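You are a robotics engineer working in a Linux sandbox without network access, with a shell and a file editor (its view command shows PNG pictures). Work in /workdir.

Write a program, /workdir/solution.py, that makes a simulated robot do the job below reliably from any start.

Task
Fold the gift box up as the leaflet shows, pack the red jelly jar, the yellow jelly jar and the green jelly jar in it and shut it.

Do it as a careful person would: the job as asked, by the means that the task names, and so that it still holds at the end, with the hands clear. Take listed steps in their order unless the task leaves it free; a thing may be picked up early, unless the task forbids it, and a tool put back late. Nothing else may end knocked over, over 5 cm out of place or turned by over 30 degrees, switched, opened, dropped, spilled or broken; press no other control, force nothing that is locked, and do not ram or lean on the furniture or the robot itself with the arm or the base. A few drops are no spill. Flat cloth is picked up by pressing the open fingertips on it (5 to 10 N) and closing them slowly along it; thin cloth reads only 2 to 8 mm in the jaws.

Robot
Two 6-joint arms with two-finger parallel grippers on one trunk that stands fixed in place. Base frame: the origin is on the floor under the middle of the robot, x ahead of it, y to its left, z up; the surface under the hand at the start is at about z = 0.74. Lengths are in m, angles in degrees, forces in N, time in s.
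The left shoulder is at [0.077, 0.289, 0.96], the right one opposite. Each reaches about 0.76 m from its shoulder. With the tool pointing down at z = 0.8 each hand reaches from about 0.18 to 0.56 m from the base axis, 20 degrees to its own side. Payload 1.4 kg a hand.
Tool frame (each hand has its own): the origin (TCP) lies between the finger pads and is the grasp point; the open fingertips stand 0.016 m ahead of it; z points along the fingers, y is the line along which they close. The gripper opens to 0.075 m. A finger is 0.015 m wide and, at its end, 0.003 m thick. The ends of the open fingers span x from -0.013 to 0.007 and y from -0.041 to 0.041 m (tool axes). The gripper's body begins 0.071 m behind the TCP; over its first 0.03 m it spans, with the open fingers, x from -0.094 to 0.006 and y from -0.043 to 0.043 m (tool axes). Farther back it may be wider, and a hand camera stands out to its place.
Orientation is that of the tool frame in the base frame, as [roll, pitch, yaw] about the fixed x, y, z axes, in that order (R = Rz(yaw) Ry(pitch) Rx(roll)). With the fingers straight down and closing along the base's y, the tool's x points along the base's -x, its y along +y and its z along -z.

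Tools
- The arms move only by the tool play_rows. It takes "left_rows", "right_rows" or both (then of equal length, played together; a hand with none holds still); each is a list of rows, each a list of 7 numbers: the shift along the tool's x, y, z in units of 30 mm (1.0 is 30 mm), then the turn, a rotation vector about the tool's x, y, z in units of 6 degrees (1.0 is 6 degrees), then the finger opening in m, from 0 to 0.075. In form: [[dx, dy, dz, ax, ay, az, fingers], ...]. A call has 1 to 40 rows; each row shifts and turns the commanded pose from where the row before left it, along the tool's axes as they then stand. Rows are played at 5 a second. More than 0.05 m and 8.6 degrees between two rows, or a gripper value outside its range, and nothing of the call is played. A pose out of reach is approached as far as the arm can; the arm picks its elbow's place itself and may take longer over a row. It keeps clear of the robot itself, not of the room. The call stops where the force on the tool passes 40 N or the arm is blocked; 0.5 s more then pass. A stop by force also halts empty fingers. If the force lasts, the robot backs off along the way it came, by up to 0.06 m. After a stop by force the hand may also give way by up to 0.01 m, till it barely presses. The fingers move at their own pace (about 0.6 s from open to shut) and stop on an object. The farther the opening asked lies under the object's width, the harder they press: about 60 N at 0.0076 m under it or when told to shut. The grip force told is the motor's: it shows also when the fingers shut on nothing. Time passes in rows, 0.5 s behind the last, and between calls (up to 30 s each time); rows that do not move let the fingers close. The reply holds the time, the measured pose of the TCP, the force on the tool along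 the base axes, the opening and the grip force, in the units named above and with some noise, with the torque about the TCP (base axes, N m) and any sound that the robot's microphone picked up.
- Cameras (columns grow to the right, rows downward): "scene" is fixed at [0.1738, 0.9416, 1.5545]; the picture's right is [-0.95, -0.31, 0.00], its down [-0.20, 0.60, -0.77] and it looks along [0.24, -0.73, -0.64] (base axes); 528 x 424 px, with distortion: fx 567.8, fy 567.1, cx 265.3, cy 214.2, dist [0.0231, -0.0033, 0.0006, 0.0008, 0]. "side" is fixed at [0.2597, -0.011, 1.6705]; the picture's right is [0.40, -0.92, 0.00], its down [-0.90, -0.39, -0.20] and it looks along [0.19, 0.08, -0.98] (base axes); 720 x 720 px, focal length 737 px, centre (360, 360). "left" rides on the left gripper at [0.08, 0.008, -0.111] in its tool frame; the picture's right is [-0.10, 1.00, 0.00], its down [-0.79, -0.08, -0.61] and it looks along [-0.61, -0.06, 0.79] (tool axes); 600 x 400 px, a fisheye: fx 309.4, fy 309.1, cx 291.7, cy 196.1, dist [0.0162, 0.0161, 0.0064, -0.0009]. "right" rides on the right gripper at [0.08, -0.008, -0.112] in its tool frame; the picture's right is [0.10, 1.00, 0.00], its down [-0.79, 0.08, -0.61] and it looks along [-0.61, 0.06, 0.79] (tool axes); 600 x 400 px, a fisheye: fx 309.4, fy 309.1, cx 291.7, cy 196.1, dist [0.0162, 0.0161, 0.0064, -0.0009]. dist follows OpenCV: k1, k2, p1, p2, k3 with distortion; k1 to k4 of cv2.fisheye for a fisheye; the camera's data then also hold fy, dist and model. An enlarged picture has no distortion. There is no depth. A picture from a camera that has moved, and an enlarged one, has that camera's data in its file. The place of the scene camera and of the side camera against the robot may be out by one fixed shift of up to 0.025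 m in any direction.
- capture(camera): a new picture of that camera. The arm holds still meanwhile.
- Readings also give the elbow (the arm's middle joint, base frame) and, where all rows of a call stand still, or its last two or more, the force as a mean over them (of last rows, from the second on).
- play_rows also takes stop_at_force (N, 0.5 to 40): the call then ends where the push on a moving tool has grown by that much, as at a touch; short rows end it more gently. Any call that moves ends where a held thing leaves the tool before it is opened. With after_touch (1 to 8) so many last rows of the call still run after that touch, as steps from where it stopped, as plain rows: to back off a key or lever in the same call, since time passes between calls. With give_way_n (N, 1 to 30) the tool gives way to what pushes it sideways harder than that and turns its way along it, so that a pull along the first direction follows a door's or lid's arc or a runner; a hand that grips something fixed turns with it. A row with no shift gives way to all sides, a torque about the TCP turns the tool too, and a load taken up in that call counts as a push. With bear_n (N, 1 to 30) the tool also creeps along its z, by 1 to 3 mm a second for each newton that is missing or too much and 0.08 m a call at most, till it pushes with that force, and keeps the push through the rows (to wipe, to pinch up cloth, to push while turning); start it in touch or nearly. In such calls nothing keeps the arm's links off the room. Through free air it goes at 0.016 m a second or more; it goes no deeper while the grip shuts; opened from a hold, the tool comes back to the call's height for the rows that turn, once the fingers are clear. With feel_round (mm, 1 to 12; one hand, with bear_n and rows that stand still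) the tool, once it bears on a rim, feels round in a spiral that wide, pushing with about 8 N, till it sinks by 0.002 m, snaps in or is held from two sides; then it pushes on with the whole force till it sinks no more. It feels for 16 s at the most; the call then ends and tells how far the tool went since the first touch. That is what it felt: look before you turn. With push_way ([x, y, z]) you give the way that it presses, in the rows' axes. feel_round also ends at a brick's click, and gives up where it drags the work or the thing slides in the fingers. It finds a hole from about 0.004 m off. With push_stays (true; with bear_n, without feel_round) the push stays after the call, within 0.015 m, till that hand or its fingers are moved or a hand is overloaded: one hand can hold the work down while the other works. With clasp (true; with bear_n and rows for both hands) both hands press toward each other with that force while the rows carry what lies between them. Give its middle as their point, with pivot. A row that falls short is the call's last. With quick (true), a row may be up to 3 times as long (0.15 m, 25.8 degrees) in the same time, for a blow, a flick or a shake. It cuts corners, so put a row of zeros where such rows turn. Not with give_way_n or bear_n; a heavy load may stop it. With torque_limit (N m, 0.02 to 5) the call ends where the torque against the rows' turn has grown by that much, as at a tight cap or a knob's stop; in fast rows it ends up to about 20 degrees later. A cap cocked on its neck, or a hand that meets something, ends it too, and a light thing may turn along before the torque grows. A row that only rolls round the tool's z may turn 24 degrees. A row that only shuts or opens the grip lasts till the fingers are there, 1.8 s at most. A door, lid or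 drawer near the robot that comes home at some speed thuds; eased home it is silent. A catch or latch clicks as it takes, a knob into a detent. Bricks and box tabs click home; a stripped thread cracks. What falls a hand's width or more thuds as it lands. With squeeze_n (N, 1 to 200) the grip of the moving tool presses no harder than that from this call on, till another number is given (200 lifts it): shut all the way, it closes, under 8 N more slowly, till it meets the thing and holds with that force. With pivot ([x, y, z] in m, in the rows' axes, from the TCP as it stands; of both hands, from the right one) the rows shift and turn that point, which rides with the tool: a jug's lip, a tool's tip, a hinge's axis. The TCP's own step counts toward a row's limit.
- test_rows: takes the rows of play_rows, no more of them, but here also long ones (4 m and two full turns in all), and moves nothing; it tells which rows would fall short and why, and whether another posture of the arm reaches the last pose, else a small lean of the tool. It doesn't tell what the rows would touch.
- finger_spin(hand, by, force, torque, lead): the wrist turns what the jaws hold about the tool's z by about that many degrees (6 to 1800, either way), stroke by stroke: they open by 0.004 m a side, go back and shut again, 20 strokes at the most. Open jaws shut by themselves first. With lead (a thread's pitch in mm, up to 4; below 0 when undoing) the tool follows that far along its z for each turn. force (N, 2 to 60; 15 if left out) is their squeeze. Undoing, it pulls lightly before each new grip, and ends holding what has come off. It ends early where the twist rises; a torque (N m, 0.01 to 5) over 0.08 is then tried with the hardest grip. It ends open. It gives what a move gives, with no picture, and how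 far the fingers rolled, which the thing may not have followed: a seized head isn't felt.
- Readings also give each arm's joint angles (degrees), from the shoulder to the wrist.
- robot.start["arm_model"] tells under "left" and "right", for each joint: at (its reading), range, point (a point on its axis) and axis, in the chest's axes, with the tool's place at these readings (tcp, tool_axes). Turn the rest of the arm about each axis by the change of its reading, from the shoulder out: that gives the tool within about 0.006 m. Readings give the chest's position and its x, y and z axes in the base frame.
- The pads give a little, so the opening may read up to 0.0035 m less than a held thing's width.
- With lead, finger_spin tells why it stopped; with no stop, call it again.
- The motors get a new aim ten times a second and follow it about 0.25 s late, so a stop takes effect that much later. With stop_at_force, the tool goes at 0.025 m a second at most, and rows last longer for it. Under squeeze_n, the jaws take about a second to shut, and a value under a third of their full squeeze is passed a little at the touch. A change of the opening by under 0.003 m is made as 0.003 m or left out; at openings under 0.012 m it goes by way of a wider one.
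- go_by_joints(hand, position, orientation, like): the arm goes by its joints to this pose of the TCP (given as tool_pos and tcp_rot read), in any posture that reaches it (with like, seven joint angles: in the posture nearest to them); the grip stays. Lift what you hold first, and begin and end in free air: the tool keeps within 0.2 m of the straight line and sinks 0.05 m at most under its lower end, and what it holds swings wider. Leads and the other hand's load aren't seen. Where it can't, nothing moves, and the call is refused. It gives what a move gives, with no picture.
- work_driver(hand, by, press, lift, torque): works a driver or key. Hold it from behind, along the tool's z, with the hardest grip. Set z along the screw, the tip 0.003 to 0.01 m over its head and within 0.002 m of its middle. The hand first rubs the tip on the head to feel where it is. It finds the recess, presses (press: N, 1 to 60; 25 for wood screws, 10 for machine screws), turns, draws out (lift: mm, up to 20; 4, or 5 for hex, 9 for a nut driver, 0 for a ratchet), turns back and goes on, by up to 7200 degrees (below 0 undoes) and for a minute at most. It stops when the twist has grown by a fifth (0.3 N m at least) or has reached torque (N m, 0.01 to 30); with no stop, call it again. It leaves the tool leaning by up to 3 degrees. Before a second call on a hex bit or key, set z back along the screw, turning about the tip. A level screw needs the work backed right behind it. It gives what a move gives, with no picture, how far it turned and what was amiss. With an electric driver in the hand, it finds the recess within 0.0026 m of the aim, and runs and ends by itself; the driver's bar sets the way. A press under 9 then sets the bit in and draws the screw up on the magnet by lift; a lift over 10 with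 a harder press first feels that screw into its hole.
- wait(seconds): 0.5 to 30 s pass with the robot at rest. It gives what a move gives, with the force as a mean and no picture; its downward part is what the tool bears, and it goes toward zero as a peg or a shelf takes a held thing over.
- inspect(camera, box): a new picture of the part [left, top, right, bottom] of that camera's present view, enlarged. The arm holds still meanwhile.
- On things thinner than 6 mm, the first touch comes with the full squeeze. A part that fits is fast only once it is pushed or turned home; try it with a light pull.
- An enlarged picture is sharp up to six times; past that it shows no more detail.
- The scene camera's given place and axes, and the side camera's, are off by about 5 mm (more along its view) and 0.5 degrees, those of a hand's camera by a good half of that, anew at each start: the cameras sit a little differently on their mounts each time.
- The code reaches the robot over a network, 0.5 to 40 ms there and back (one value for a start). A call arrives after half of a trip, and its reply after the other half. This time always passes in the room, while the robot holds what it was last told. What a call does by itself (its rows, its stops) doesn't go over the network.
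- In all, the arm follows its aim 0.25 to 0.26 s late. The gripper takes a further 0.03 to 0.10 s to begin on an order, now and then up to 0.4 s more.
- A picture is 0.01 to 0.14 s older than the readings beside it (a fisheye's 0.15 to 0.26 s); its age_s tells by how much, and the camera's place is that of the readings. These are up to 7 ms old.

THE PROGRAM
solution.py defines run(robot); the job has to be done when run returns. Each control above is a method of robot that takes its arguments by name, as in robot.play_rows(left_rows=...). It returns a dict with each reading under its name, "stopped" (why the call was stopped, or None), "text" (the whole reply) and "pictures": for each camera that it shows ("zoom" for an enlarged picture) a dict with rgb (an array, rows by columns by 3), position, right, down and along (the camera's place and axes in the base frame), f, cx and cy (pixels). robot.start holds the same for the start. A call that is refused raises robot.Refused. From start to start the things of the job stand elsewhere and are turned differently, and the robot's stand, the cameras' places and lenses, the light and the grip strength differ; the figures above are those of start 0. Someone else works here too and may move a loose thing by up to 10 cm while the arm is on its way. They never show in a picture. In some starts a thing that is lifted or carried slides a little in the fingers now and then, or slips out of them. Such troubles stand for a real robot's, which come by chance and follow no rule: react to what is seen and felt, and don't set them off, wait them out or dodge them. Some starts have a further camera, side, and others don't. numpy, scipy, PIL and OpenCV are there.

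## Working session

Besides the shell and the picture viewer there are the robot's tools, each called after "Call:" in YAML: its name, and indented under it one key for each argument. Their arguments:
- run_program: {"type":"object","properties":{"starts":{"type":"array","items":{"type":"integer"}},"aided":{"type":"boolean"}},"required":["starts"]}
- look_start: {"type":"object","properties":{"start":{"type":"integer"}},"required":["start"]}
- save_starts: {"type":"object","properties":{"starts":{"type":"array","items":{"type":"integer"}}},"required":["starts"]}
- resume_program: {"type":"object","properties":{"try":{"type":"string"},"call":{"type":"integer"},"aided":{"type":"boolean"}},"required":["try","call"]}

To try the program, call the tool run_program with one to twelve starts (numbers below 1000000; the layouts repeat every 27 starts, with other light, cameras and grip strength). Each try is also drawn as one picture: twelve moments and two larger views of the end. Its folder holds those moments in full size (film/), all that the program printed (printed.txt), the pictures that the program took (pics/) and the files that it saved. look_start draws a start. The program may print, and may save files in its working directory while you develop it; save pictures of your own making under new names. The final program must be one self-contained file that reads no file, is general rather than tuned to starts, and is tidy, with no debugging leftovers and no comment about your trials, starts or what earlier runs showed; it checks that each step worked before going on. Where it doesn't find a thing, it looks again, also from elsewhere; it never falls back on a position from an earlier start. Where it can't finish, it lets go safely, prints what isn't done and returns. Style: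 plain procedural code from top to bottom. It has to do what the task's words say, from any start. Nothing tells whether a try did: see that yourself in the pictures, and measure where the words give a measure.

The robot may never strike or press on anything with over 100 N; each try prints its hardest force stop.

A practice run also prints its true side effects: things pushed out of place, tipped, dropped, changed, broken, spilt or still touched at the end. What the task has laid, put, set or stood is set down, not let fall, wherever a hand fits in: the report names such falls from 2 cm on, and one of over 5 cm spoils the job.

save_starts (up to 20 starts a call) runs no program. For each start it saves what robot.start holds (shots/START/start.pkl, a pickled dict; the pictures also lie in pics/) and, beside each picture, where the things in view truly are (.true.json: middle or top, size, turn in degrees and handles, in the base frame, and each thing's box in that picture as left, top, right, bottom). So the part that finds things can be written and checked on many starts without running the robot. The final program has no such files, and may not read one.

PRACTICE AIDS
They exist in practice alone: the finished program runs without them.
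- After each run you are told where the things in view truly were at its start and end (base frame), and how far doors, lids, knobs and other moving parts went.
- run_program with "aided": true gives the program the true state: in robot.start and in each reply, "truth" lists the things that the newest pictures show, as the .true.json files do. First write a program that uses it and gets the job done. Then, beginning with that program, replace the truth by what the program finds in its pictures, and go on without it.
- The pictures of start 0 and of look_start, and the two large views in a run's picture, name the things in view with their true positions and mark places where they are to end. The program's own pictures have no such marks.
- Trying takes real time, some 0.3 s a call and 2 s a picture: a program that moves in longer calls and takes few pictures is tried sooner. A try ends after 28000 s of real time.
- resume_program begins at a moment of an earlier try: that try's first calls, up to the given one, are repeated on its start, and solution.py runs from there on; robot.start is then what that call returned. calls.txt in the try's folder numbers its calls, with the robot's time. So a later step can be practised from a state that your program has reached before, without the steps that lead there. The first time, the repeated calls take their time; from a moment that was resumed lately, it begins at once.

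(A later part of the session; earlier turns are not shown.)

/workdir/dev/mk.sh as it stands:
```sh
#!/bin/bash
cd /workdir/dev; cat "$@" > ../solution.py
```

```bash
cd /workdir && cat dev/clear.py; cat dev/c10.py; cat dev/mock.py
```

```text
exec(open('/workdir/dev/mock.py').read())
def boxpts(x0,x1,y0,y1,z0,z1,d=6):
    g=[np.linspace(a,b,max(2,int(abs(b-a)/d)+1)) for a,b in ((x0,x1),(y0,y1),(z0,z1))]
    P=np.stack(np.meshgrid(*g),-1).reshape(-1,3); return P[sum((P[:,i]==g[i][0])|(P[:,i]==g[i][-1]) for i in range(3))>=1]
def hand_cloud(gap=0):
    F=np.array(FINGER)[::-1]; f=[]
    for z in np.arange(-66,17,4.0):
        b,w=np.interp(z,F[:,0],F[:,1]),np.interp(z,F[:,0],F[:,2])
        for s in (1,-1):
            for x in np.linspace(b,6,max(3,int((6-b)/5))): f+=[(x,s*gap*500,z),(x,s*(gap*500+np.interp(x,[b,6],[3,w])),z)]
            f+=[(6,s*(gap*500+w/2),z)]
    return dict(finger=np.array(f),plate=boxpts(-97,7,-46,46,-90,-66),cam=boxpts(74,98,-12,12,-131,-107),body=boxpts(-78,-10,-34,34,-200,-90,10))
CLOUD=hand_cloud()
def dist_panel(name,P,angles=None):
    R,t=panel_frames({**S.angle,**(angles or {})})[name]; L=(P-t)@R; f=FENCES[list(PANELS).index(name)]
    out=np.maximum((L[:,:2]@f[:,:2].T-f[:,2]).max(1),0); d=np.hypot(out,L[:,2]); return d
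def cloud_box(p,R,part): return ((p+CLOUD[part]@R.T/1000)-[*S.centre,TABLE])@box_axes()*1000
def setup(place=FOLDING_PLACE,**a):
    S.centre=place.copy(); S.yaw=-90; S.angle=dict.fromkeys(PANELS,0.0); S.angle.update(front=88,back=84,tuck=15); S.angle.update(a)
exec(open('/workdir/dev/clear.py').read())
import pickle
d=pickle.load(open('/workdir/state/111_start21_460.pkl','rb')); vars(S).update(d)
S.jars['red']=on_box(-48,-2,22)
for c in ('yellow',):
    m=S.jars[c]; R=jar_axes('right',c,m,30); radial=bearing(m-S.arm['right'].point[0])
    print('radial',radial,'bearing',bearing(R[:,2]),in_box(m))
    p=m-R@jar_point(R)
    for part in CLOUD:
        P=cloud_box(p,R,part); print('  ',part,{n:round(dist_panel(n,P).min()) for n in ('lid','tuck','wing+')})
    q=solve(S.arm['right'],p,R,TCP); pts=forward(S.arm['right'],q+S.arm['right'].offset)[2]
    print(np.round([in_box(x) for x in pts]))
exec(open('/workdir/dev/rec.py').read())
import traceback,copy,collections
np.set_printoptions(precision=3,suppress=True,linewidth=190)
BASE=pickle.load(open('/workdir/state/075_start12_470.pkl','rb'))
LOG=collections.defaultdict(lambda:[999,999,0,0]); FAIL=collections.Counter()
def who():
    return '/'.join('%s:%d'%(f.name,f.lineno) for f in traceback.extract_stack() if f.filename.startswith('/workdir/src') and f.name not in('play','move','line','<listcomp>','<dictcomp>','via','aim','until','<lambda>'))[-48:]
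def arms(rng):
    S.arm=copy.deepcopy(BASE['arm'])
    for h,a in S.arm.items():
        a.offset=np.radians(np.clip(rng.normal(0,[.5,.3,.3,3,2,3]),-6.5,6.5)); a.shift=np.zeros(3); a.mount=np.zeros(6)
        q=inverse(a,np.array([0.27,0.4*SIDE[h],0.99]),DOWN,a.at)[0]; a.shift=forward(a,q)[0]-forward(a,q+a.offset)[0]; a.goal=np.r_[q,0]; a.sure=True
_via=via
def via(hand,place,R,gap=0.0,push=(0,0,0),point=TIP):
    w=_via(hand,place,R,gap,push,point)
    if not np.any(push):
        a=S.arm[hand]; p,Q=forward(a,w[:6]+a.offset)[:2]; L=LOG[who()]
        L[2]=max(L[2],np.degrees(np.linalg.norm(rotvec(Q@R.T)))); L[3]=max(L[3],1000*np.linalg.norm(p+a.shift+Q@point-place))
    return w
PATH=[]
def play(paths,step=0.03,hold=0,**o):
    L=LOG[who()]
    for h,p in paths.items():
        a=S.arm[h]
        for w in p:
            L[0]=min(L[0],np.degrees(w[2])); L[1]=min(L[1],np.degrees(np.minimum(w[:6]-a.range[:,0],a.range[:,1]-w[:6]).min())); PATH.append((h,a.goal,w,who())); a.goal=w
def where(hand,point=TIP): return goal_pose(hand,point)
def land(hand,place,R,point=TIP): play({hand:[aim(hand,place,R,S.arm[hand].goal[6],point=point)]}); return place
def learn_sag(hand,share=0): pass
def force(hand): return np.zeros(3)
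HOLD=[0.0015]
def opening(hand): return max(S.arm[hand].goal[6],HOLD[0])
def look(shift=0,swing=0,folds={}): S.angle.update({k:v[0] for k,v in folds.items()}); park(*HANDS)
def report(elbow=30,room=2,dev=4):
    for k,L in LOG.items():
        if L[0]<elbow or L[1]<room or L[2]>dev or L[3]>3: print('%-50s elbow %3.0f room %4.1f dev %4.1f miss %.0f'%(k,*L))
    for k,v in FAIL.items(): print('FAIL',v,k)
def attempt(f,*a):
    try: f(*a)
    except Trouble as t:
        import sys
        FAIL['/'.join('%s:%d'%(f.name,f.lineno) for f in traceback.extract_tb(sys.exc_info()[2]) if f.filename.startswith('/workdir/src') and f.name not in('<listcomp>','aim'))+' '+str(t)[:24]]+=1; park(*HANDS)
```

```bash
cd /workdir && ls && ls src && wc -l src/*.py && cat final.sh mk.sh && diff -rq src src_bak6
```

```text
__pycache__
brief.sh
dev
final.sh
last.sh
m1.py
m2.py
mk.sh
old
pair.sh
pics
runs
shots
solution.py
src
src_bak1
src_bak2
src_bak3
src_bak4
src_bak5
src_bak6
start0
state
v.sh
a_head.py
b_arm.py
c_blank.py
d_cam.py
e_edges.py
f_track.py
g_cal.py
h_seejar.py
k_slide.py
l_walls.py
m_sides.py
n_jars.py
o_lid.py
w_main.py
x_dev.py
   65 src/a_head.py
  301 src/b_arm.py
   64 src/c_blank.py
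   96 src/d_cam.py
   78 src/e_edges.py
  179 src/f_track.py
  160 src/g_cal.py
   87 src/h_seejar.py
   92 src/k_slide.py
  152 src/l_walls.py
  164 src/m_sides.py
  177 src/n_jars.py
   97 src/o_lid.py
  149 src/w_main.py
    2 src/x_dev.py
 1863 total
#!/bin/bash
cd /workdir; cat src/[a-w]_*.py > solution.py; python3 -m py_compile solution.py; wc -l solution.py
#!/bin/bash
# mk.sh [python lines] : dev build
cd /workdir; cat src/[a-w]_*.py dev/harness.py > solution.py; for l in "$@"; do echo "$l" >> solution.py; done; python3 -m py_compile solution.py
Files src/a_head.py and src_bak6/a_head.py differ
Files src/b_arm.py and src_bak6/b_arm.py differ
Files src/d_cam.py and src_bak6/d_cam.py differ
Files src/n_jars.py and src_bak6/n_jars.py differ
Files src/o_lid.py and src_bak6/o_lid.py differ
Files src/w_main.py and src_bak6/w_main.py differ
```

```bash
cd /workdir && cat src/n_jars.py
```

```text
# ---------------------------------------------------------------- handling the jars
JAR_GAP = 0.064
PACKING_LEAN = 30
LEANS = (30, 20, 38, 45, 52, 56, 60, 64)
STORE = [np.array([x, y, STANDING]) for x, y in ((0.515, -0.185), (0.592, -0.118), (0.58, -0.185))]


def other_jars(colour):
    return [place for c, place in S.jars.items() if c != colour]


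def walls_up():
    return S.angle["front"] > 45


def obstacles(colour):
    """The middles of the other jars, and places that fill the box once its walls stand."""
    filling = [on_box(x, y) for x in range(-72, 73, 24) for y in (-32, 32)] if walls_up() else []
    return other_jars(colour) + filling


def jar_point(R):
    """Tool point of a held jar's middle; leaning far, the hand grips higher to keep its camera off the table."""
    tilt = np.degrees(np.arccos(-R[2, 2]))
    return -np.interp(tilt, [56, 64], [0.01, 0.021]) * R[2] + [0, 0, np.interp(tilt, [50, 64], [0, 0.008])]


def at_jar(hand, middle, R, height=0.0, gap=0.0):
    return via(hand, middle + height * UP, R, gap, point=jar_point(R))


def jar_axes(hand, colour, middle, tilt, gap=JAR_GAP):
    """Tool axes with a given lean that reach a jar's place and keep fingers and camera off other things, or None."""
    best, radial = (-np.inf, None), bearing(middle - S.arm[hand].point[0])
    card = edge_points(box_frames(S.centre, S.yaw, S.angle), EDGES)
    for off in (0, 15, -15, 30, -30, 45, -45, 60, -60, 80, -80):
        R, room = lean(radial + off, tilt, radial + off), 0.01
        lens = middle + R @ (LENS - jar_point(R))
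        for other in obstacles(colour):
            ahead, aside, _ = np.abs((other - middle) @ turn(UP, radial + off))
            room = min(room, np.hypot(max(ahead - 0.02, 0), aside - gap / 2 - 0.003) - JAR - 0.006)
            if lens[2] < TABLE + 0.075 and apart(lens, other) < 0.055:
                room = -np.inf
        if (np.linalg.norm((card - lens)[:, :2], axis=1) < 0.04)[card[:, 2] > max(lens[2] - 0.04, TABLE + 0.03)].any():
            room = -np.inf
        if room > best[0] + 0.001 and reaches(hand, middle, R, jar_point(R)):
            best = room, R
    return best[1]


def holds_jar(hand):
    return 0.034 < opening(hand) < 0.047


def hover_over_jar(hand, colour, R):
    """Take a last look at a jar from just above; tells whether it stands where it was thought to."""
    guess = S.jars[colour]
    play({hand: [at_jar(hand, guess - 0.04 * R[:, 2], R, height, JAR_GAP) for height in (0.1, -0.058 * R[2, 2])]},
         step=0.04, hold=SETTLE, squeeze_n=200)
    learn_sag(hand)
    seen = spot_jar(wrist_view(hand), colour, guess, 0.04)
    if seen is None:
        find_jar(colour, guess)
        return False
    S.jars[colour] = seen
    return apart(seen, guess) < 0.008


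def take_jar(hand, colour, R):
    middle = S.jars[colour]
    play({hand: [at_jar(hand, middle, R, height, JAR_GAP) for height in (0.045, 0.02, 0)]}, step=0.015)
    if where(hand, jar_point(R))[0][2] > middle[2] + 0.008:
        raise Trouble("the fingers did not get down round the %s jar" % colour)
    grip(hand, 0, hold=6, squeeze_n=40)
    if not holds_jar(hand):
        raise Trouble("the %s hand missed the %s jar" % (hand, colour))
    S.carried = hand, colour, R
    play({hand: [at_jar(hand, middle, R, height) for height in (0.03, 0.06)]}, step=0.02)


def set_jar_down(hand, colour, middle, R):
    """Lower the held jar on to a place, let go and rise clear of it."""
    play({hand: [at_jar(hand, middle, R, 0.024)]}, step=0.02, hold=SETTLE)
    if not holds_jar(hand):
        raise Trouble("the %s jar slipped out of the hand" % colour)
    if where(hand, jar_point(R))[0][2] > middle[2] + 0.034:
        raise Trouble("the %s jar caught on something" % colour)
    learn_sag(hand)
    play({hand: [at_jar(hand, middle, R, -0.001)]}, step=0.008, hold=1)
    gap = opening(hand) + 0.008
    grip(hand, gap)
    S.carried, S.jars[colour] = None, middle
    play({hand: [at_jar(hand, middle, R, height, gap) for height in (0.035, 0.07)]}, step=0.02)


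def at_hand(colour, place):
    return jar_axes("right", colour, place, PACKING_LEAN) is not None


def in_the_way(colour):
    place = S.jars[colour]
    stored = min(apart(place, spot) for spot in STORE)
    return stored > 0.012 and (stored < 0.075 or place[0] < 0.505 or apart(place, TURNING_PLACE) < 0.268
                               or not at_hand(colour, place))


def free_places(hand, colour):
    """Where a hand may stand a jar, the nearest first: in the store, or within reach of the right hand."""
    places = STORE if hand == "right" else np.array([0.5, 0, STANDING]) + grid(0.1, 0.15, 0.025)
    for place in sorted(places, key=lambda p: apart(p, S.jars[colour])):
        level = walls_up() or off_blank(place) > 0.03 or hand == "left" and on_card(place)
        if level and at_hand(colour, place) and min(apart(place, other) for other in obstacles(colour)) > 0.052:
            yield place


def move_for(colour):
    """How to stand a jar out of the way, or None; the left hand takes only what the right cannot reach."""
    here = S.jars[colour]
    hand = "right" if apart(here, S.arm["right"].point[0]) < 0.69 or here[1] < 0.05 else "left"
    for tilt in LEANS:
        taking = jar_axes(hand, colour, here, tilt)
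        for place in () if taking is None else free_places(hand, colour):
            putting = jar_axes(hand, colour, place, tilt, 0.05)
            if putting is not None:
                return SimpleNamespace(colour=colour, hand=hand, tilt=tilt, place=place, taking=taking, putting=putting)


def next_move():
    """The move to make next, or None; far jars go first, as the others would be in their way."""
    moves = filter(None, map(move_for, filter(in_the_way, COLOURS)))
    return min(moves, key=lambda move: (-max(move.tilt, 40), apart(S.jars[move.colour], move.place)), default=None)


def store_jar(move):
    """Stand one jar where it is clear of the folding and within easy reach."""
    if move is None:
        raise Trouble("a jar stands out of reach")
    if hover_over_jar(move.hand, move.colour, move.taking):
        take_jar(move.hand, move.colour, move.taking)
        play({move.hand: [at_jar(move.hand, move.place, move.putting, 0.06)]})
        set_jar_down(move.hand, move.colour, move.place, move.putting)
    if move.hand == "left":
        park("left")


def packed(colour):
    x, y, _ = in_box(S.jars[colour])
    return walls_up() and abs(x) < 80 and abs(y) < 42


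def free_slot(colour):
    """The leftmost place in the box that has room for a jar, or else the roomiest."""
    slots = [on_box(x, -2, CARD + 21) for x in range(-48, 57, 2)]
    return max(slots, key=lambda slot: min(0.046, *(apart(slot, other) for other in other_jars(colour))))


def pack_jar(colour):
    """Carry a jar in over the box's right end, stand it there and see that it stands."""
    R, gate = stance("right", 0, PACKING_LEAN, 0), on_box(210, -25, 100)
    play({"right": [at_jar("right", gate, R, 0.04, JAR_GAP)]}, step=0.04)
    axes = jar_axes("right", colour, S.jars[colour], PACKING_LEAN)
    if axes is None:
        return store_jar(move_for(colour))
    if not hover_over_jar("right", colour, axes):
        return
    slot = free_slot(colour)
    x = in_box(slot)[0]
    take_jar("right", colour, axes)
    play({"right": [at_jar("right", p, R) for p in (gate, on_box(x + 60, -20, 100), on_box(x, -6, 95))]})
    set_jar_down("right", colour, slot, R)
    play({"right": [at_jar("right", on_box(x + 30, -15, 110), R, 0, JAR_GAP)]}, hold=SETTLE)
    seen = spot_jar(wrist_view("right"), colour, slot, 0.03)
    play({"right": [at_jar("right", gate, R, 0.01, JAR_GAP)]})
    if seen is None:
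        find_jar(colour, slot)
    look()
```

```bash
cd /workdir && cat src/w_main.py src/o_lid.py
```

```text
# ---------------------------------------------------------------- the job
EAR_IN = 77
LIFTED = 9


def let_go():
    """Put back a jar that is still held, open both hands and draw them clear."""
    if S.carried and holds_jar(S.carried[0]):
        hand, colour, R = S.carried
        here = np.r_[where(hand, jar_point(R))[0][:2], STANDING]
        play({hand: [at_jar(hand, place, R, 0.08) for place in (here, S.jars[colour])]})
        set_jar_down(hand, colour, S.jars[colour], R)
    for hand in HANDS:
        if where(hand)[0][2] < TABLE + 0.22:
            play({hand: [np.r_[read_joints(hand), S.arm[hand].goal[6]]]})
            grip(hand, max(opening(hand) + 0.012, 0.035), squeeze_n=200)
            withdraw(hand, 0.05)
            play({hand: [aloft(hand)]})


def come_clear():
    """Get both hands back to their parking places, whatever has happened."""
    for _ in range(4):
        try:
            let_go()
            return park(*HANDS)
        except Trouble as trouble:
            print("Drawing back once more, as %s." % trouble)


def take_stock(creases):
    """After a mishap: see anew where the box and a jar that has slipped are, and how the creases at work stand."""
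    come_clear()
    locked = [name + MARK[h] for h in HANDS if side_done(h) for name in ("front ear", "back ear", "outer", "top", "inner")]
    folds = {name: (a, a - 30, max(a, min(a + 30, 100))) for name, a in S.angle.items() if abs(a) > 10 and name not in locked}
    look(0.06, 20, folds | {name: (S.angle[name], -30, 114) for name in creases})
    if S.carried:
        colour, S.carried = S.carried[1], None
        find_jar(colour, S.jars[colour])
        park(*HANDS)


def until(done, step, what, creases=(), tries=4):
    """Do a step that works on some creases, again if need be, till its result is seen."""
    for _ in range(tries):
        if done():
            return
        try:
            step()
        except Trouble as trouble:
            print("Trying again, as %s." % trouble)
            take_stock(creases)
    if not done():
        raise Trouble(what)


def clear_jars():
    until(lambda: next_move() is None, lambda: store_jar(next_move()), "the jars could not be moved aside", tries=16)


def arrange():
    """One step toward the flat blank's lying in front of the robot, lid to the left, with no jar in its way."""
    (turn_blank if blank_near() and not blank_turned() else shift_blank)()
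    for colour in filter(in_the_way, COLOURS):
        find_jar(colour, S.jars[colour])
    clear_jars()


def lay_out():
    for colour in COLOURS:
        find_jar(colour)
    park("right")
    for hand in HANDS:
        feel_table(hand)
    clear_jars()
    look(0.03)
    until(blank_placed, arrange, "the flat box could not be laid out", tries=18)


def prepare_walls():
    """One step toward the blank's lying in its place with room for a fingertip under the tuck and the front wall."""
    if not blank_placed(0.018):
        arrange()
    elif S.angle["tuck"] < LIFTED:
        crimp("left", "tuck", -20, 208.7, 260.2)
    else:
        crimp("left", "front", -48, -51, -108.3)


def raise_walls():
    angle = S.angle
    until(lambda: angle["back"] > 20 or blank_placed(0.018) and min(angle["tuck"], angle["front"]) >= LIFTED, prepare_walls,
          "the walls could not be lifted off the table", ["tuck", "front"], 16)
    until(lambda: angle["back"] > 76, raise_back, "the back wall does not stand", ["back"])
    until(lambda: angle["front"] > 74, raise_front, "the front wall does not stand", ["front"])


def bring_box(place):
    until(lambda: box_at(place), lambda: place_box(place), "the box could not be put straight")


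def close_side(hand):
    """The back wall must stand upright for this, or its ear holds the side wall up."""
    bring_box(FOLDING_PLACE)
    if S.angle["back"] < 84:
        straighten_back()
    if S.angle["back"] > 78:
        roll_side(hand)


def close_sides():
    for hand in HANDS[::-1]:
        bring_box(EAR_PLACES[hand])
        until(lambda: ears_in(hand), lambda: fold_ears(hand), "the %s ears are not folded in" % hand,
              [name + MARK[hand] for name in ("front ear", "back ear")])
    for hand in HANDS:
        until(lambda: side_done(hand), lambda: close_side(hand), "the %s side wall is not locked" % hand,
              [name + MARK[hand] for name in ("outer", "top", "inner")], 5)


def pack():
    until(lambda: S.angle["lid"] < -10, lean_lid_back, "the lid is in the way", ["lid"])
    bring_box(PACKING_PLACE)
    for colour in COLOURS:
        until(lambda: packed(colour), lambda: pack_jar(colour), "the %s jar is not packed" % colour, tries=8)


def shut():
    for hand in HANDS[::-1]:
        wing = "wing" + MARK[hand]
        until(lambda: S.angle[wing] > 88, lambda: fold_wing(hand), "the %s wing is not folded" % hand, [wing])
    until(lambda: S.angle["tuck"] > 30, bend_tuck, "the tuck is not folded", ["tuck"])
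    until(lid_shut, shut_lid, "the lid is not shut", ["lid", "tuck"])


def run(robot):
    wake(robot)
    try:
        get_bearings()
        lay_out()
        raise_walls()
        close_sides()
        pack()
        shut()
        print("The box is folded, packed and shut.")
    except Trouble as trouble:
        print("Not done: %s." % trouble)
    come_clear()

# ---------------------------------------------------------------- the lid
def tuck_grip(hand, angles=None):
    """Place and axes at which a hand holds the tuck by its faces, from its own end."""
    e, slant = END[hand], np.radians(28)
    place, Q = on_panel("tuck", [e * 55, 235, 0], angles)
    z, x = Q @ [-e * np.cos(slant), -np.sin(slant), 0], Q @ [e * np.sin(slant), -np.cos(slant), 0]
    return place, np.stack([x, np.cross(z, x), z], 1)


def hold_tuck(hand):
    place, R = tuck_grip(hand)
    play({hand: [via(hand, place - d * R[:, 2], R, 0.04) for d in (0.1, 0.045)]}, hold=SETTLE)
    learn_sag(hand)
    play({hand: [via(hand, place - d * R[:, 2], R, 0.04) for d in (0.02, 0)]}, step=0.015)
    grip(hand, 0, hold=5, squeeze_n=40)
    if not 0.0005 < opening(hand) < 0.004:
        raise Trouble("the %s hand missed the tuck" % hand)


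def release_tuck(hand):
    grip(hand, 0.035)
    withdraw(hand, 0.1)


def fold_wing(hand):
    wing = "wing" + MARK[hand]
    hold_tuck(OTHER[hand])
    fold_flap(hand, wing, 118, WING_WAY, 20)
    release_tuck(OTHER[hand])
    look(shift=0.015, folds={wing: (96, -20, 120), **nearby("lid", "tuck")})


def bend_tuck():
    hold_tuck("right")
    lid, tuck = S.angle["lid"], S.angle["tuck"]

    def at(lid, tuck):
        return via("right", *tuck_grip("right", {"lid": lid, "tuck": tuck}))

    play({"right": [at(lid + (-15 - lid) * t, tuck + (92 - tuck) * t) for t in np.linspace(0, 1, 8)[1:]]},
         step=0.02, hold=3)
    play({"right": [at(-15, a) for a in (75, 60, 45)]}, step=0.02)
    release_tuck("right")
    look(shift=0.015, folds={"tuck": (42, 0, 70), "lid": (-12, -35, 15)})


def fork(tilt, gap, facing):
    """Axes of the right hand astride the lid's top crease, and the lower corner of one fingertip."""
    R = turn(box_axes()[:, 0], tilt) @ stance("right", 0, 28, 0)
    return R, finger(R, gap + 0.001, facing * box_axes()[:, 1]) + corner(R, -UP) * [1, 0, 0]


def on_tuck(lid, tuck, tilt, gap, newtons=0.0, off=(0, 0, 0)):
    """Waypoint at which the near finger bears on the tuck and pushes it toward the lid's hinge."""
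    (R, point), angles = fork(tilt, gap, 1), {"lid": lid, "tuck": tuck}
    place = on_panel("tuck", [40, np.interp(lid, [0, 15], [249.5, 245]), -CARD / 2], angles)[0] + box_axes() @ off
    return via("right", place, R, gap, -newtons * on_panel("lid", TCP, angles)[1][:, 1], point)


def on_lid(lid, tilt, gap, newtons):
    """Waypoint at which the far finger bears on the lid."""
    R, point = fork(tilt, gap, -1)
    place, Q = on_panel("lid", [40, 172, -CARD / 2], {"lid": lid})
    return aim("right", place, R, gap, newtons * Q[:, 2], point)


def guide_tuck():
    """Push the tuck down, pinch it under the lid and lead it in behind the front wall."""
    lid, tuck = S.angle["lid"], S.angle["tuck"]
    play({"right": [on_tuck(lid, tuck, 10, 0.07, 0, off)
                    for off in ((0.1, 0.02, 0.05), (0, 0.02, 0.04), (0, 0.012, 0.008))]}, hold=SETTLE, squeeze_n=200)
    learn_sag("right")
    stations = [(8, 56, 5, 0.07, 1), (12, 66, 2, 0.07, 1.5), (15, 78, -1, 0.07, 2), (17, 90, -4, 0.065, 2.5),
                (19, 102, -7, 0.06, 3), (21, 112, -9, 0.055, 3.5), (22, 114, -10, 0.046, 3)]
    way = [on_tuck(lid, tuck, 10, 0.07), on_tuck(lid + 10, tuck + 5, 8, 0.07, 0.5)]
    play({"right": way + [on_tuck(*s) for s in stations if sum(s[:2]) > lid + tuck + 20]}, step=0.006)
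    play({"right": [on_tuck(22, 114, -10, 0.036, 2)]}, step=0.004, hold=4, squeeze_n=8)
    play({"right": [on_tuck(a, 114, a - 32, 0.036) for a in (32, 42, 52, 58, 64)]}, step=0.008, hold=2)
    play({"right": [on_lid(66, 26, 0.04, 1), on_lid(68, 18, 0.046, 2), on_lid(70, 8, 0.056, 2)]},
         step=0.005, squeeze_n=200)


def shut_lid():
    """Get the tuck in behind the front wall, unless it is there already, and press the lid home."""
    if S.angle["lid"] < 58:
        guide_tuck()
    else:
        play({"right": [on_lid(a, 0, 0.065, 0) for a in (20, 55)]}, step=0.02, squeeze_n=200)
    play({"right": [on_lid(a, 0, 0.065, 3) for a in (72, 78, 84, 90)] + [on_lid(90, 0, 0.065, 8)]},
         step=0.006, hold=30)
    move("right", goal_pose("right")[0] + 0.07 * UP)
    look(shift=0.015, folds={"lid": (90, 0, 93), "tuck": (90, 30, 100)})


def lid_shut():
    return S.angle["lid"] > 85
```

```bash
cd /workdir && cat src/a_head.py src/b_arm.py src/c_blank.py
```

```text
"""Fold the gift box, pack the three jelly jars and shut it."""
import re
from types import SimpleNamespace

import cv2
import numpy as np
from scipy.optimize import least_squares
from scipy.spatial.distance import cdist
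from scipy.spatial.transform import Rotation

HANDS = ("left", "right")
SIDE = {"left": 1, "right": -1}
OTHER = {"left": "right", "right": "left"}
END = {"left": -1, "right": 1}
MARK = {"left": "-", "right": "+"}
COLOURS = ("red", "yellow", "green")
TABLE = 0.74
UP = np.array([0, 0, 1.0])
DOWN = np.diag([-1, 1, -1.0])
TCP = np.zeros(3)
TIP = np.array([0, 0, 0.015])
PALM = np.array([0.007, 0, -0.068])
WIDE = 0.075
SETTLE = 5

S = SimpleNamespace()


class Trouble(Exception):
    """A step cannot be done."""


def turn(axis, degrees):
    """Rotation matrix about an axis."""
    x, y, z = np.asarray(axis, float) / np.linalg.norm(axis)
    K = np.array([[0, -z, y], [z, 0, -x], [-y, x, 0]])
    a = np.radians(degrees)
    return np.eye(3) + np.sin(a) * K + (1 - np.cos(a)) * K @ K


def rotvec(R):
    return Rotation.from_matrix(R).as_rotvec()


def rotmat(v):
    return Rotation.from_rotvec(v).as_matrix()


def lean(toward, tilt, spin=0):
    """Tool axes: pointing down with its back at the bearing spin, the tip then swung toward a bearing."""
    a = np.radians(toward)
    return turn([np.sin(a), -np.cos(a), 0], tilt) @ turn(UP, spin) @ DOWN


def bearing(way):
    return np.degrees(np.arctan2(way[1], way[0]))


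def apart(a, b):
    return np.linalg.norm(a[:2] - b[:2])


def wrap(degrees):
    return (degrees + 180) % 360 - 180


# ---------------------------------------------------------------- the arms
LIVE = [0, 1, 3, 4, 5, 6]
MOTOR_GIVE = 1 / np.array([360, 380, 330, 16, 15, 14.0])
GEAR_GIVE = 1 / np.array([1400, 1400, 1400, 130, 130, 130.0])
FRICTION_LAG = np.radians([0.17, 0.19, 0.34, 0.55, 0.4, 0.5])
LEAST_BEND = np.radians(30)
LENS = np.array([0.08, 0, -0.111])
BULK = np.array([LENS, [-0.097, 0, -0.08], [0, 0, -0.2]])


def make_arm(start, hand):
    m = start["arm_model"][hand]
    C, origin = np.array(start["chest axes"]).T, np.array(start["chest position"])
    axis = np.array(m["axis"])[LIVE] @ C.T
    axis /= np.linalg.norm(axis, axis=1)[:, None]
    U, _, V = np.linalg.svd(C @ np.array(m["tool_axes"]).T)
    K = np.array([np.cross(np.eye(3), a) for a in axis])
    return SimpleNamespace(
        at=np.radians(m["at"])[LIVE], range=np.radians(m["range"])[LIVE] + [0.03, -0.03], axis=axis, K=K, KK=K @ K,
        point=np.array(m["point"])[LIVE] @ C.T + origin, tcp=C @ m["tcp"] + origin, R=U @ V,
        offset=np.zeros(6), shift=np.zeros(3), mount=np.zeros(6), sag=np.zeros(6), slide=np.zeros(6), sure=False)


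def forward(arm, q):
    """Tool place, tool axes, joint points and joint axes at the joint angles q."""
    d = (q - arm.at)[:, None, None]
    steps = np.eye(3) + np.sin(d) * arm.K + (1 - np.cos(d)) * arm.KK
    R, t = np.eye(3), np.zeros(3)
    points, axes = np.empty((6, 3)), np.empty((6, 3))
    for i, Q in enumerate(steps):
        points[i], axes[i] = R @ arm.point[i] + t, R @ arm.axis[i]
        R = R @ Q
        t = points[i] - R @ arm.point[i]
    return R @ arm.tcp + t, R @ arm.R, points, axes


def jacobian(p, points, axes):
    return np.vstack([np.cross(axes, p - points).T, axes.T])


def inverse(arm, p, R, q, offset=0):
    """Joint angles for a tool pose, from the guess q, and how far they miss it."""
    for _ in range(40):
        p1, R1, points, axes = forward(arm, q + offset)
        error = np.r_[p - p1, 0.2 * rotvec(R @ R1.T)]
        if np.linalg.norm(error) < 2e-5:
            break
        J = jacobian(p1, points, axes)
        J[3:] *= 0.2
        step = np.linalg.solve(J.T @ J + 1e-5 * np.eye(6), J.T @ error)
        q = np.clip(q + step * min(1, 0.4 / np.abs(step).max()), *arm.range.T)
    return q, np.linalg.norm(error)


def read_pose(hand):
    r = S.reading
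    return np.array(r[hand + "_tool_pos"]), Rotation.from_euler("xyz", r[hand + "_tcp_rot"], degrees=True).as_matrix()


def read_joints(hand):
    return inverse(S.arm[hand], *read_pose(hand), np.radians(S.reading[hand + "_joint angles"])[LIVE])[0]


def link_angles(hand):
    """The joint angles behind the gears, which give way under a load."""
    q = read_joints(hand)
    return q + (q - S.arm[hand].goal[:6]) / MOTOR_GIVE * GEAR_GIVE


def where(hand, point=TIP):
    """Calibrated place of a point of the tool, and the tool's axes."""
    arm = S.arm[hand]
    p, R = forward(arm, link_angles(hand) + arm.offset)[:2]
    return p + arm.shift + R @ point, R


def force(hand):
    return np.array(S.reading[hand + "_ft_force"])


def opening(hand):
    return S.reading[hand + "_opening"]


def solve(arm, place, R, point):
    """Joint angles that put a point of the tool at a place, or None."""
    for guess in (arm.goal[:6], arm.at):
        q, miss = inverse(arm, place - R @ point - arm.shift, R, guess, arm.offset)
        if miss < 0.001:
            return q


def loaded(arm, q, place, push, gap):
    """The waypoint (six joints and the gap) beyond q at which the soft joints give a push at a place."""
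    _, _, points, axes = forward(arm, q + arm.offset)
    torque = np.cross(axes, place - arm.shift - points) @ push
    return np.r_[np.clip(q + torque * (MOTOR_GIVE + GEAR_GIVE), *arm.range.T), gap]


def aim(hand, place, R, gap=0.0, push=(0, 0, 0), point=TIP):
    """Waypoint at which a point of the tool lies at place and pushes with push."""
    q = solve(S.arm[hand], place, R, point)
    if q is None:
        raise Trouble("the %s hand cannot reach %s" % (hand, np.round(place, 3)))
    return loaded(S.arm[hand], q, place, push, gap)


def via(hand, place, R, gap=0.0, push=(0, 0, 0), point=TIP):
    """Like aim, but the tool turns as much as it must to reach the place with the elbow bent."""
    def misfit(q):
        p, Q = forward(arm, q + arm.offset)[:2]
        return np.r_[p + arm.shift + Q @ point - place, 0.02 * rotvec(Q @ R.T)]

    arm = S.arm[hand]
    q = solve(arm, place, R, point)
    if q is None or q[2] < LEAST_BEND:
        low, high = (arm.range + [0.05, -0.05]).T
        low[2] = LEAST_BEND
        q = least_squares(misfit, np.clip(arm.goal[:6], low, high), bounds=(low, high)).x
    return loaded(arm, q, place, push, gap)


def reaches(hand, place, R, point=TIP):
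    """Whether a pose is reached with some room left in every joint and the hand clear of the trunk."""
    arm = S.arm[hand]
    q = solve(arm, place, R, point)
    return (q is not None and min((q - arm.range[:, 0]).min(), (arm.range[:, 1] - q).min()) > 0.06
            and q[2] > LEAST_BEND and (place + (BULK - point) @ R.T)[:, 0].min() > 0.195)


def goal_pose(hand, point=TIP):
    """Where the last waypoint puts a point of the tool if nothing pushes on it."""
    arm = S.arm[hand]
    p, R = forward(arm, arm.goal[:6] + arm.offset)[:2]
    return p + arm.shift + R @ point, R


def take_reading_as_goal(hand):
    arm = S.arm[hand]
    arm.sent = read_pose(hand)
    arm.goal = np.r_[read_joints(hand), arm.goal[6]]


def subdivide(paths, step):
    """The waypoints of all rows along the hands' paths, step metres apart at most."""
    count = max(len(p) for p in paths.values())
    paths = {h: [S.arm[h].goal, *p, *[p[-1]] * (count - len(p))] for h, p in paths.items()}
    fine = {h: [] for h in paths}
    for i in range(count):
        rows = 1
        for h, p in paths.items():
            poses = [forward(S.arm[h], q)[:2] for q in np.linspace(p[i][:6], p[i + 1][:6], 4)]
            for (p0, R0), (p1, R1) in zip(poses, poses[1:]):
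                swing = np.degrees(np.linalg.norm(rotvec(R0.T @ R1)))
                rows = max(rows, 3 * np.linalg.norm(p1 - p0) / step, 3 * swing / min(7.2, 700 * step))
        for h, p in paths.items():
            fine[h] += list(np.linspace(p[i], p[i + 1], int(np.ceil(rows)) + 1)[1:])
    return fine


def send(fine, options):
    """Play one call's rows; gives how many of them are done with. Card that slips from between the fingers is no mishap."""
    before = {h: dict(vars(S.arm[h])) for h in fine}
    try:
        S.reading = S.robot.play_rows(**{h + "_rows": [next_row(S.arm[h], w) for w in p] for h, p in fine.items()},
                                      **options)
    except S.robot.Refused as refusal:
        for h in fine:
            vars(S.arm[h]).update(before[h])
        raise Trouble("a move was refused (%s)" % refusal) from refusal
    text, stop = S.reading["text"], S.reading["stopped"]
    S.clicks += "click" in text
    if stop or "out of reach" in text:
        for arm in S.arm.values():
            arm.sure = False
        if stop or max(np.linalg.norm(S.arm[h].sent[0] - read_pose(h)[0]) for h in fine) > 0.035:
            for h in fine:
                take_reading_as_goal(h)
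            slip = re.search(r"row ([1-9]\d*).*held thing left", text)
            if S.carried or not slip:
                raise Trouble("a move was cut short (%s)" % (stop or "out of reach"))
            return int(slip[1])
    return 40


def play(paths, step=0.03, hold=0, **options):
    """Move one or both hands through lists of waypoints and keep them still for hold rows at the end."""
    fine = {h: p + [p[-1]] * hold for h, p in subdivide(paths, step).items()}
    while all(fine.values()):
        done = send({h: p[:40] for h, p in fine.items()}, options)
        fine = {h: p[done:] for h, p in fine.items()}


def next_row(arm, waypoint):
    """The row that leads to a waypoint, allowing for the sag and the friction of the joints."""
    arm.slide = np.clip(arm.slide + (waypoint - arm.goal)[:6] / np.radians(0.5), -1, 1)
    p, R = forward(arm, waypoint[:6] - arm.sag + arm.slide * FRICTION_LAG)[:2]
    p0, R0 = arm.sent
    shift, swing = R0.T @ (p - p0), rotvec(R0.T @ R)
    share = 1 / max(1, np.linalg.norm(shift) / 0.049, np.degrees(np.linalg.norm(swing)) / 8.5)
    arm.goal, arm.sent = waypoint, (p0 + share * (p - p0), R0 @ rotmat(share * swing))
    return np.r_[share * shift / 0.03, share * np.degrees(swing) / 6, np.clip(waypoint[6], 0, WIDE)].tolist()


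def learn_sag(hand, share=0.7):
    """With the hand at rest in free air: note how far its joints stand off their goal."""
    arm = S.arm[hand]
    if np.linalg.norm(force(hand)) < 10:
        arm.sag = np.clip(arm.sag + share * (read_joints(hand) - arm.goal[:6]), -0.03, 0.03)


def line(hand, place, R=None, gap=None, push=(0, 0, 0), point=TIP, start=None):
    """Waypoints along a straight line from the present goal, or from the pose start."""
    p0, R0 = start or goal_pose(hand, point)
    R = R0 if R is None else R
    gap = S.arm[hand].goal[6] if gap is None else gap
    swing = rotvec(R0.T @ R)
    count = int(max(np.linalg.norm(place - p0) / 0.04, np.linalg.norm(swing) / 0.24)) + 1
    return [aim(hand, p0 + (place - p0) * t, R0 @ rotmat(swing * t), gap, push, point)
            for t in np.arange(1, count + 1) / count]


def move(hand, place, R=None, gap=None, push=(0, 0, 0), point=TIP, **options):
    play({hand: line(hand, place, R, gap, push, point)}, **options)


def withdraw(hand, distance, aside=0.0):
    """Draw the tool back along its own line."""
    (place, R), gap = goal_pose(hand), S.arm[hand].goal[6]
    play({hand: [via(hand, place - distance / 2 * R[:, 2], R, gap),
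                 via(hand, place - distance * R[:, 2] + aside, R, gap)]})


def grip(hand, gap, hold=3, **options):
    play({hand: [np.r_[S.arm[hand].goal[:6], gap]]}, hold=hold, **options)


def finger(R, gap, facing):
    """Tool point at the tip of the finger whose pad faces the given way."""
    return TIP - [0, np.sign(R[:, 1] @ facing) * gap / 2, 0]


def corner(R, way):
    """Tool point of the closed fingertips that leads when they go the given way."""
    return TIP + np.clip(4 * (way @ R), -1, 1) * [0.006, 0.0027, 0]


def aloft(hand, place=None, R=None, gap=None):
    """Waypoint over a place, by default the hand's own, that is higher than the box's open lid."""
    here, axes = goal_pose(hand)
    place = here if place is None else place
    return via(hand, np.r_[place[:2], max(place[2], TABLE + 0.24)], axes if R is None else R,
               S.arm[hand].goal[6] if gap is None else gap)


def hover(targets, gap=0.0, height=0.06):
    """Bring hands to just over their targets (place, axes, tool point), by way of a point higher up."""
    play({h: [via(h, p + height * UP, R, gap, point=point)] for h, (p, R, point) in targets.items()}, step=0.04)
    play({h: [via(h, p + (height / 2) * UP, R, gap, point=point), aim(h, p + 0.005 * UP, R, gap, point=point)]
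          for h, (p, R, point) in targets.items()}, step=0.025, hold=SETTLE)
    for h in targets:
        learn_sag(h)


def land(hand, place, R, point=TIP):
    """Lower a point of the tool until it is felt to touch; gives where it does."""
    gap, free = S.arm[hand].goal[6], force(hand)[2]
    for depth in (0.002, 0.0045, 0.007, 0.01, 0.013, 0.016):
        play({hand: [aim(hand, place - depth * UP, R, gap, point=point)]}, step=0.005)
        touched = where(hand, point)[0]
        short = touched[2] - place[2] + depth
        if short > (0.0012 if force(hand)[2] - free > 2.5 else 0.0035):
            return touched
    raise Trouble("the %s hand finds nothing to press on" % hand)


def park(*hands):
    """Take hands out to the sides; after a stop they end by the joints, so that the commanded pose is known exactly."""
    places = {h: np.array([0.27, 0.4 * SIDE[h], 0.99]) for h in hands}
    play({h: [via(h, p, DOWN, point=TCP)] for h, p in places.items()}, step=0.04)
    for hand, place in places.items():
        arm = S.arm[hand]
        if not arm.sure:
            q = inverse(arm, place, DOWN, arm.at)[0]
            try:
                S.reading = S.robot.go_by_joints(hand=hand, position=place.tolist(), orientation=[180, 0, 180],
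                                                 like=np.insert(np.degrees(q), 2, 0).tolist())
            except S.robot.Refused:
                continue
            arm.goal, arm.sent, arm.sure = np.r_[q, 0.0], (place, DOWN), True


def wake(robot):
    S.robot, S.reading, S.clicks, S.jars, S.carried = robot, robot.start, 0, {}, None
    S.arm = {h: make_arm(robot.start, h) for h in HANDS}
    for h in HANDS:
        S.arm[h].goal = np.r_[np.zeros(6), opening(h)]
        take_reading_as_goal(h)
    park(*HANDS)


# ---------------------------------------------------------------- the blank
# In mm, from the middle of the base: x along the long walls, y toward the lid, z up from the table.
CARD = 1.6
EAR = [(88.5, 53), (131.4, 53), (135.4, 56.6), (135.4, 91), (110.5, 105.5), (88.5, 107)]
WING = [(82.6, 110.8), (91, 111.8), (99.3, 115.2), (107.6, 120.8), (115.7, 128.4), (124, 139.7),
        (132.4, 152), (132.4, 185.3), (82.6, 203)]
TUCK = [(79.3, 208.7), (79.3, 239), (77.3, 248.5), (73, 254), (66.7, 258.3), (58, 260.2)]


def make_panels():
    """For each panel: its parent, a point and the axis of its crease, and its outline."""
    panels = {
        "base": (None, None, None, [(-90.8, -51), (90.8, -51), (90.8, 51), (-90.8, 51)]),
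        "front": ("base", (0, -51), (-1, 0), [(-88.8, -108.3), (88.8, -108.3), (88.8, -51), (-88.8, -51)]),
        "back": ("base", (0, 51), (1, 0), [(-88.8, 51), (88.8, 51), (88.8, 109.1), (-88.8, 109.1)]),
        "lid": ("back", (0, 109.1), (1, 0), [(-83, 109.1), (83, 109.1), (83, 208.7), (-83, 208.7)]),
        "tuck": ("lid", (0, 208.7), (1, 0), TUCK + [(-x, y) for x, y in TUCK[::-1]]),
    }
    for s, end in ((1, "+"), (-1, "-")):
        for name, parent, crease, outline in (
                ("front ear", "front", 88.5, [(x, -y) for x, y in EAR]),
                ("back ear", "back", 88.5, EAR),
                ("wing", "lid", 82.6, WING),
                ("outer", "base", 90.8, [(90.8, -51.8), (148.8, -51.8), (148.8, 51.8), (90.8, 51.8)]),
                ("top", "outer" + end, 148.8, [(148.8, -48.6), (153.7, -48.4), (153.7, 48.4), (148.8, 48.6)]),
                ("inner", "top" + end, 153.7, [(153.7, -48.4), (210.3, -45.5), (210.3, 45.5), (153.7, 48.4)])):
            panels[name + end] = (parent, (s * crease, 0), (0, -s), [(s * x, y) for x, y in outline])
    return panels


PANELS = make_panels()


def panel_frames(angles):
    """For each panel (R, t): where a point (x, y, height over the card's middle) of the flat blank goes."""
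    frames = {"base": (np.eye(3), np.array([0, 0, CARD / 2]))}
    for name, (parent, point, axis, _) in PANELS.items():
        if parent:
            R, t = frames[parent]
            p = np.array([*point, 0.0])
            turned = R @ turn([*axis, 0], angles.get(name, 0))
            frames[name] = turned, t + (R - turned) @ p
    return frames


def box_axes():
    return turn(UP, S.yaw)


def on_box(x, y, z=0.0):
    """A point of the box (mm) in the robot's frame (m)."""
    return np.array([*S.centre, TABLE]) + box_axes() @ [x, y, z] / 1000


def in_box(place):
    return box_axes().T @ (place - [*S.centre, TABLE]) * 1000


def on_panel(name, point, angles=None):
    """A point of a panel in the robot's frame, and the panel's axes, with some crease angles replaced."""
    R, t = panel_frames({**S.angle, **(angles or {})})[name]
    return on_box(*(R @ point + t)), box_axes() @ R
```

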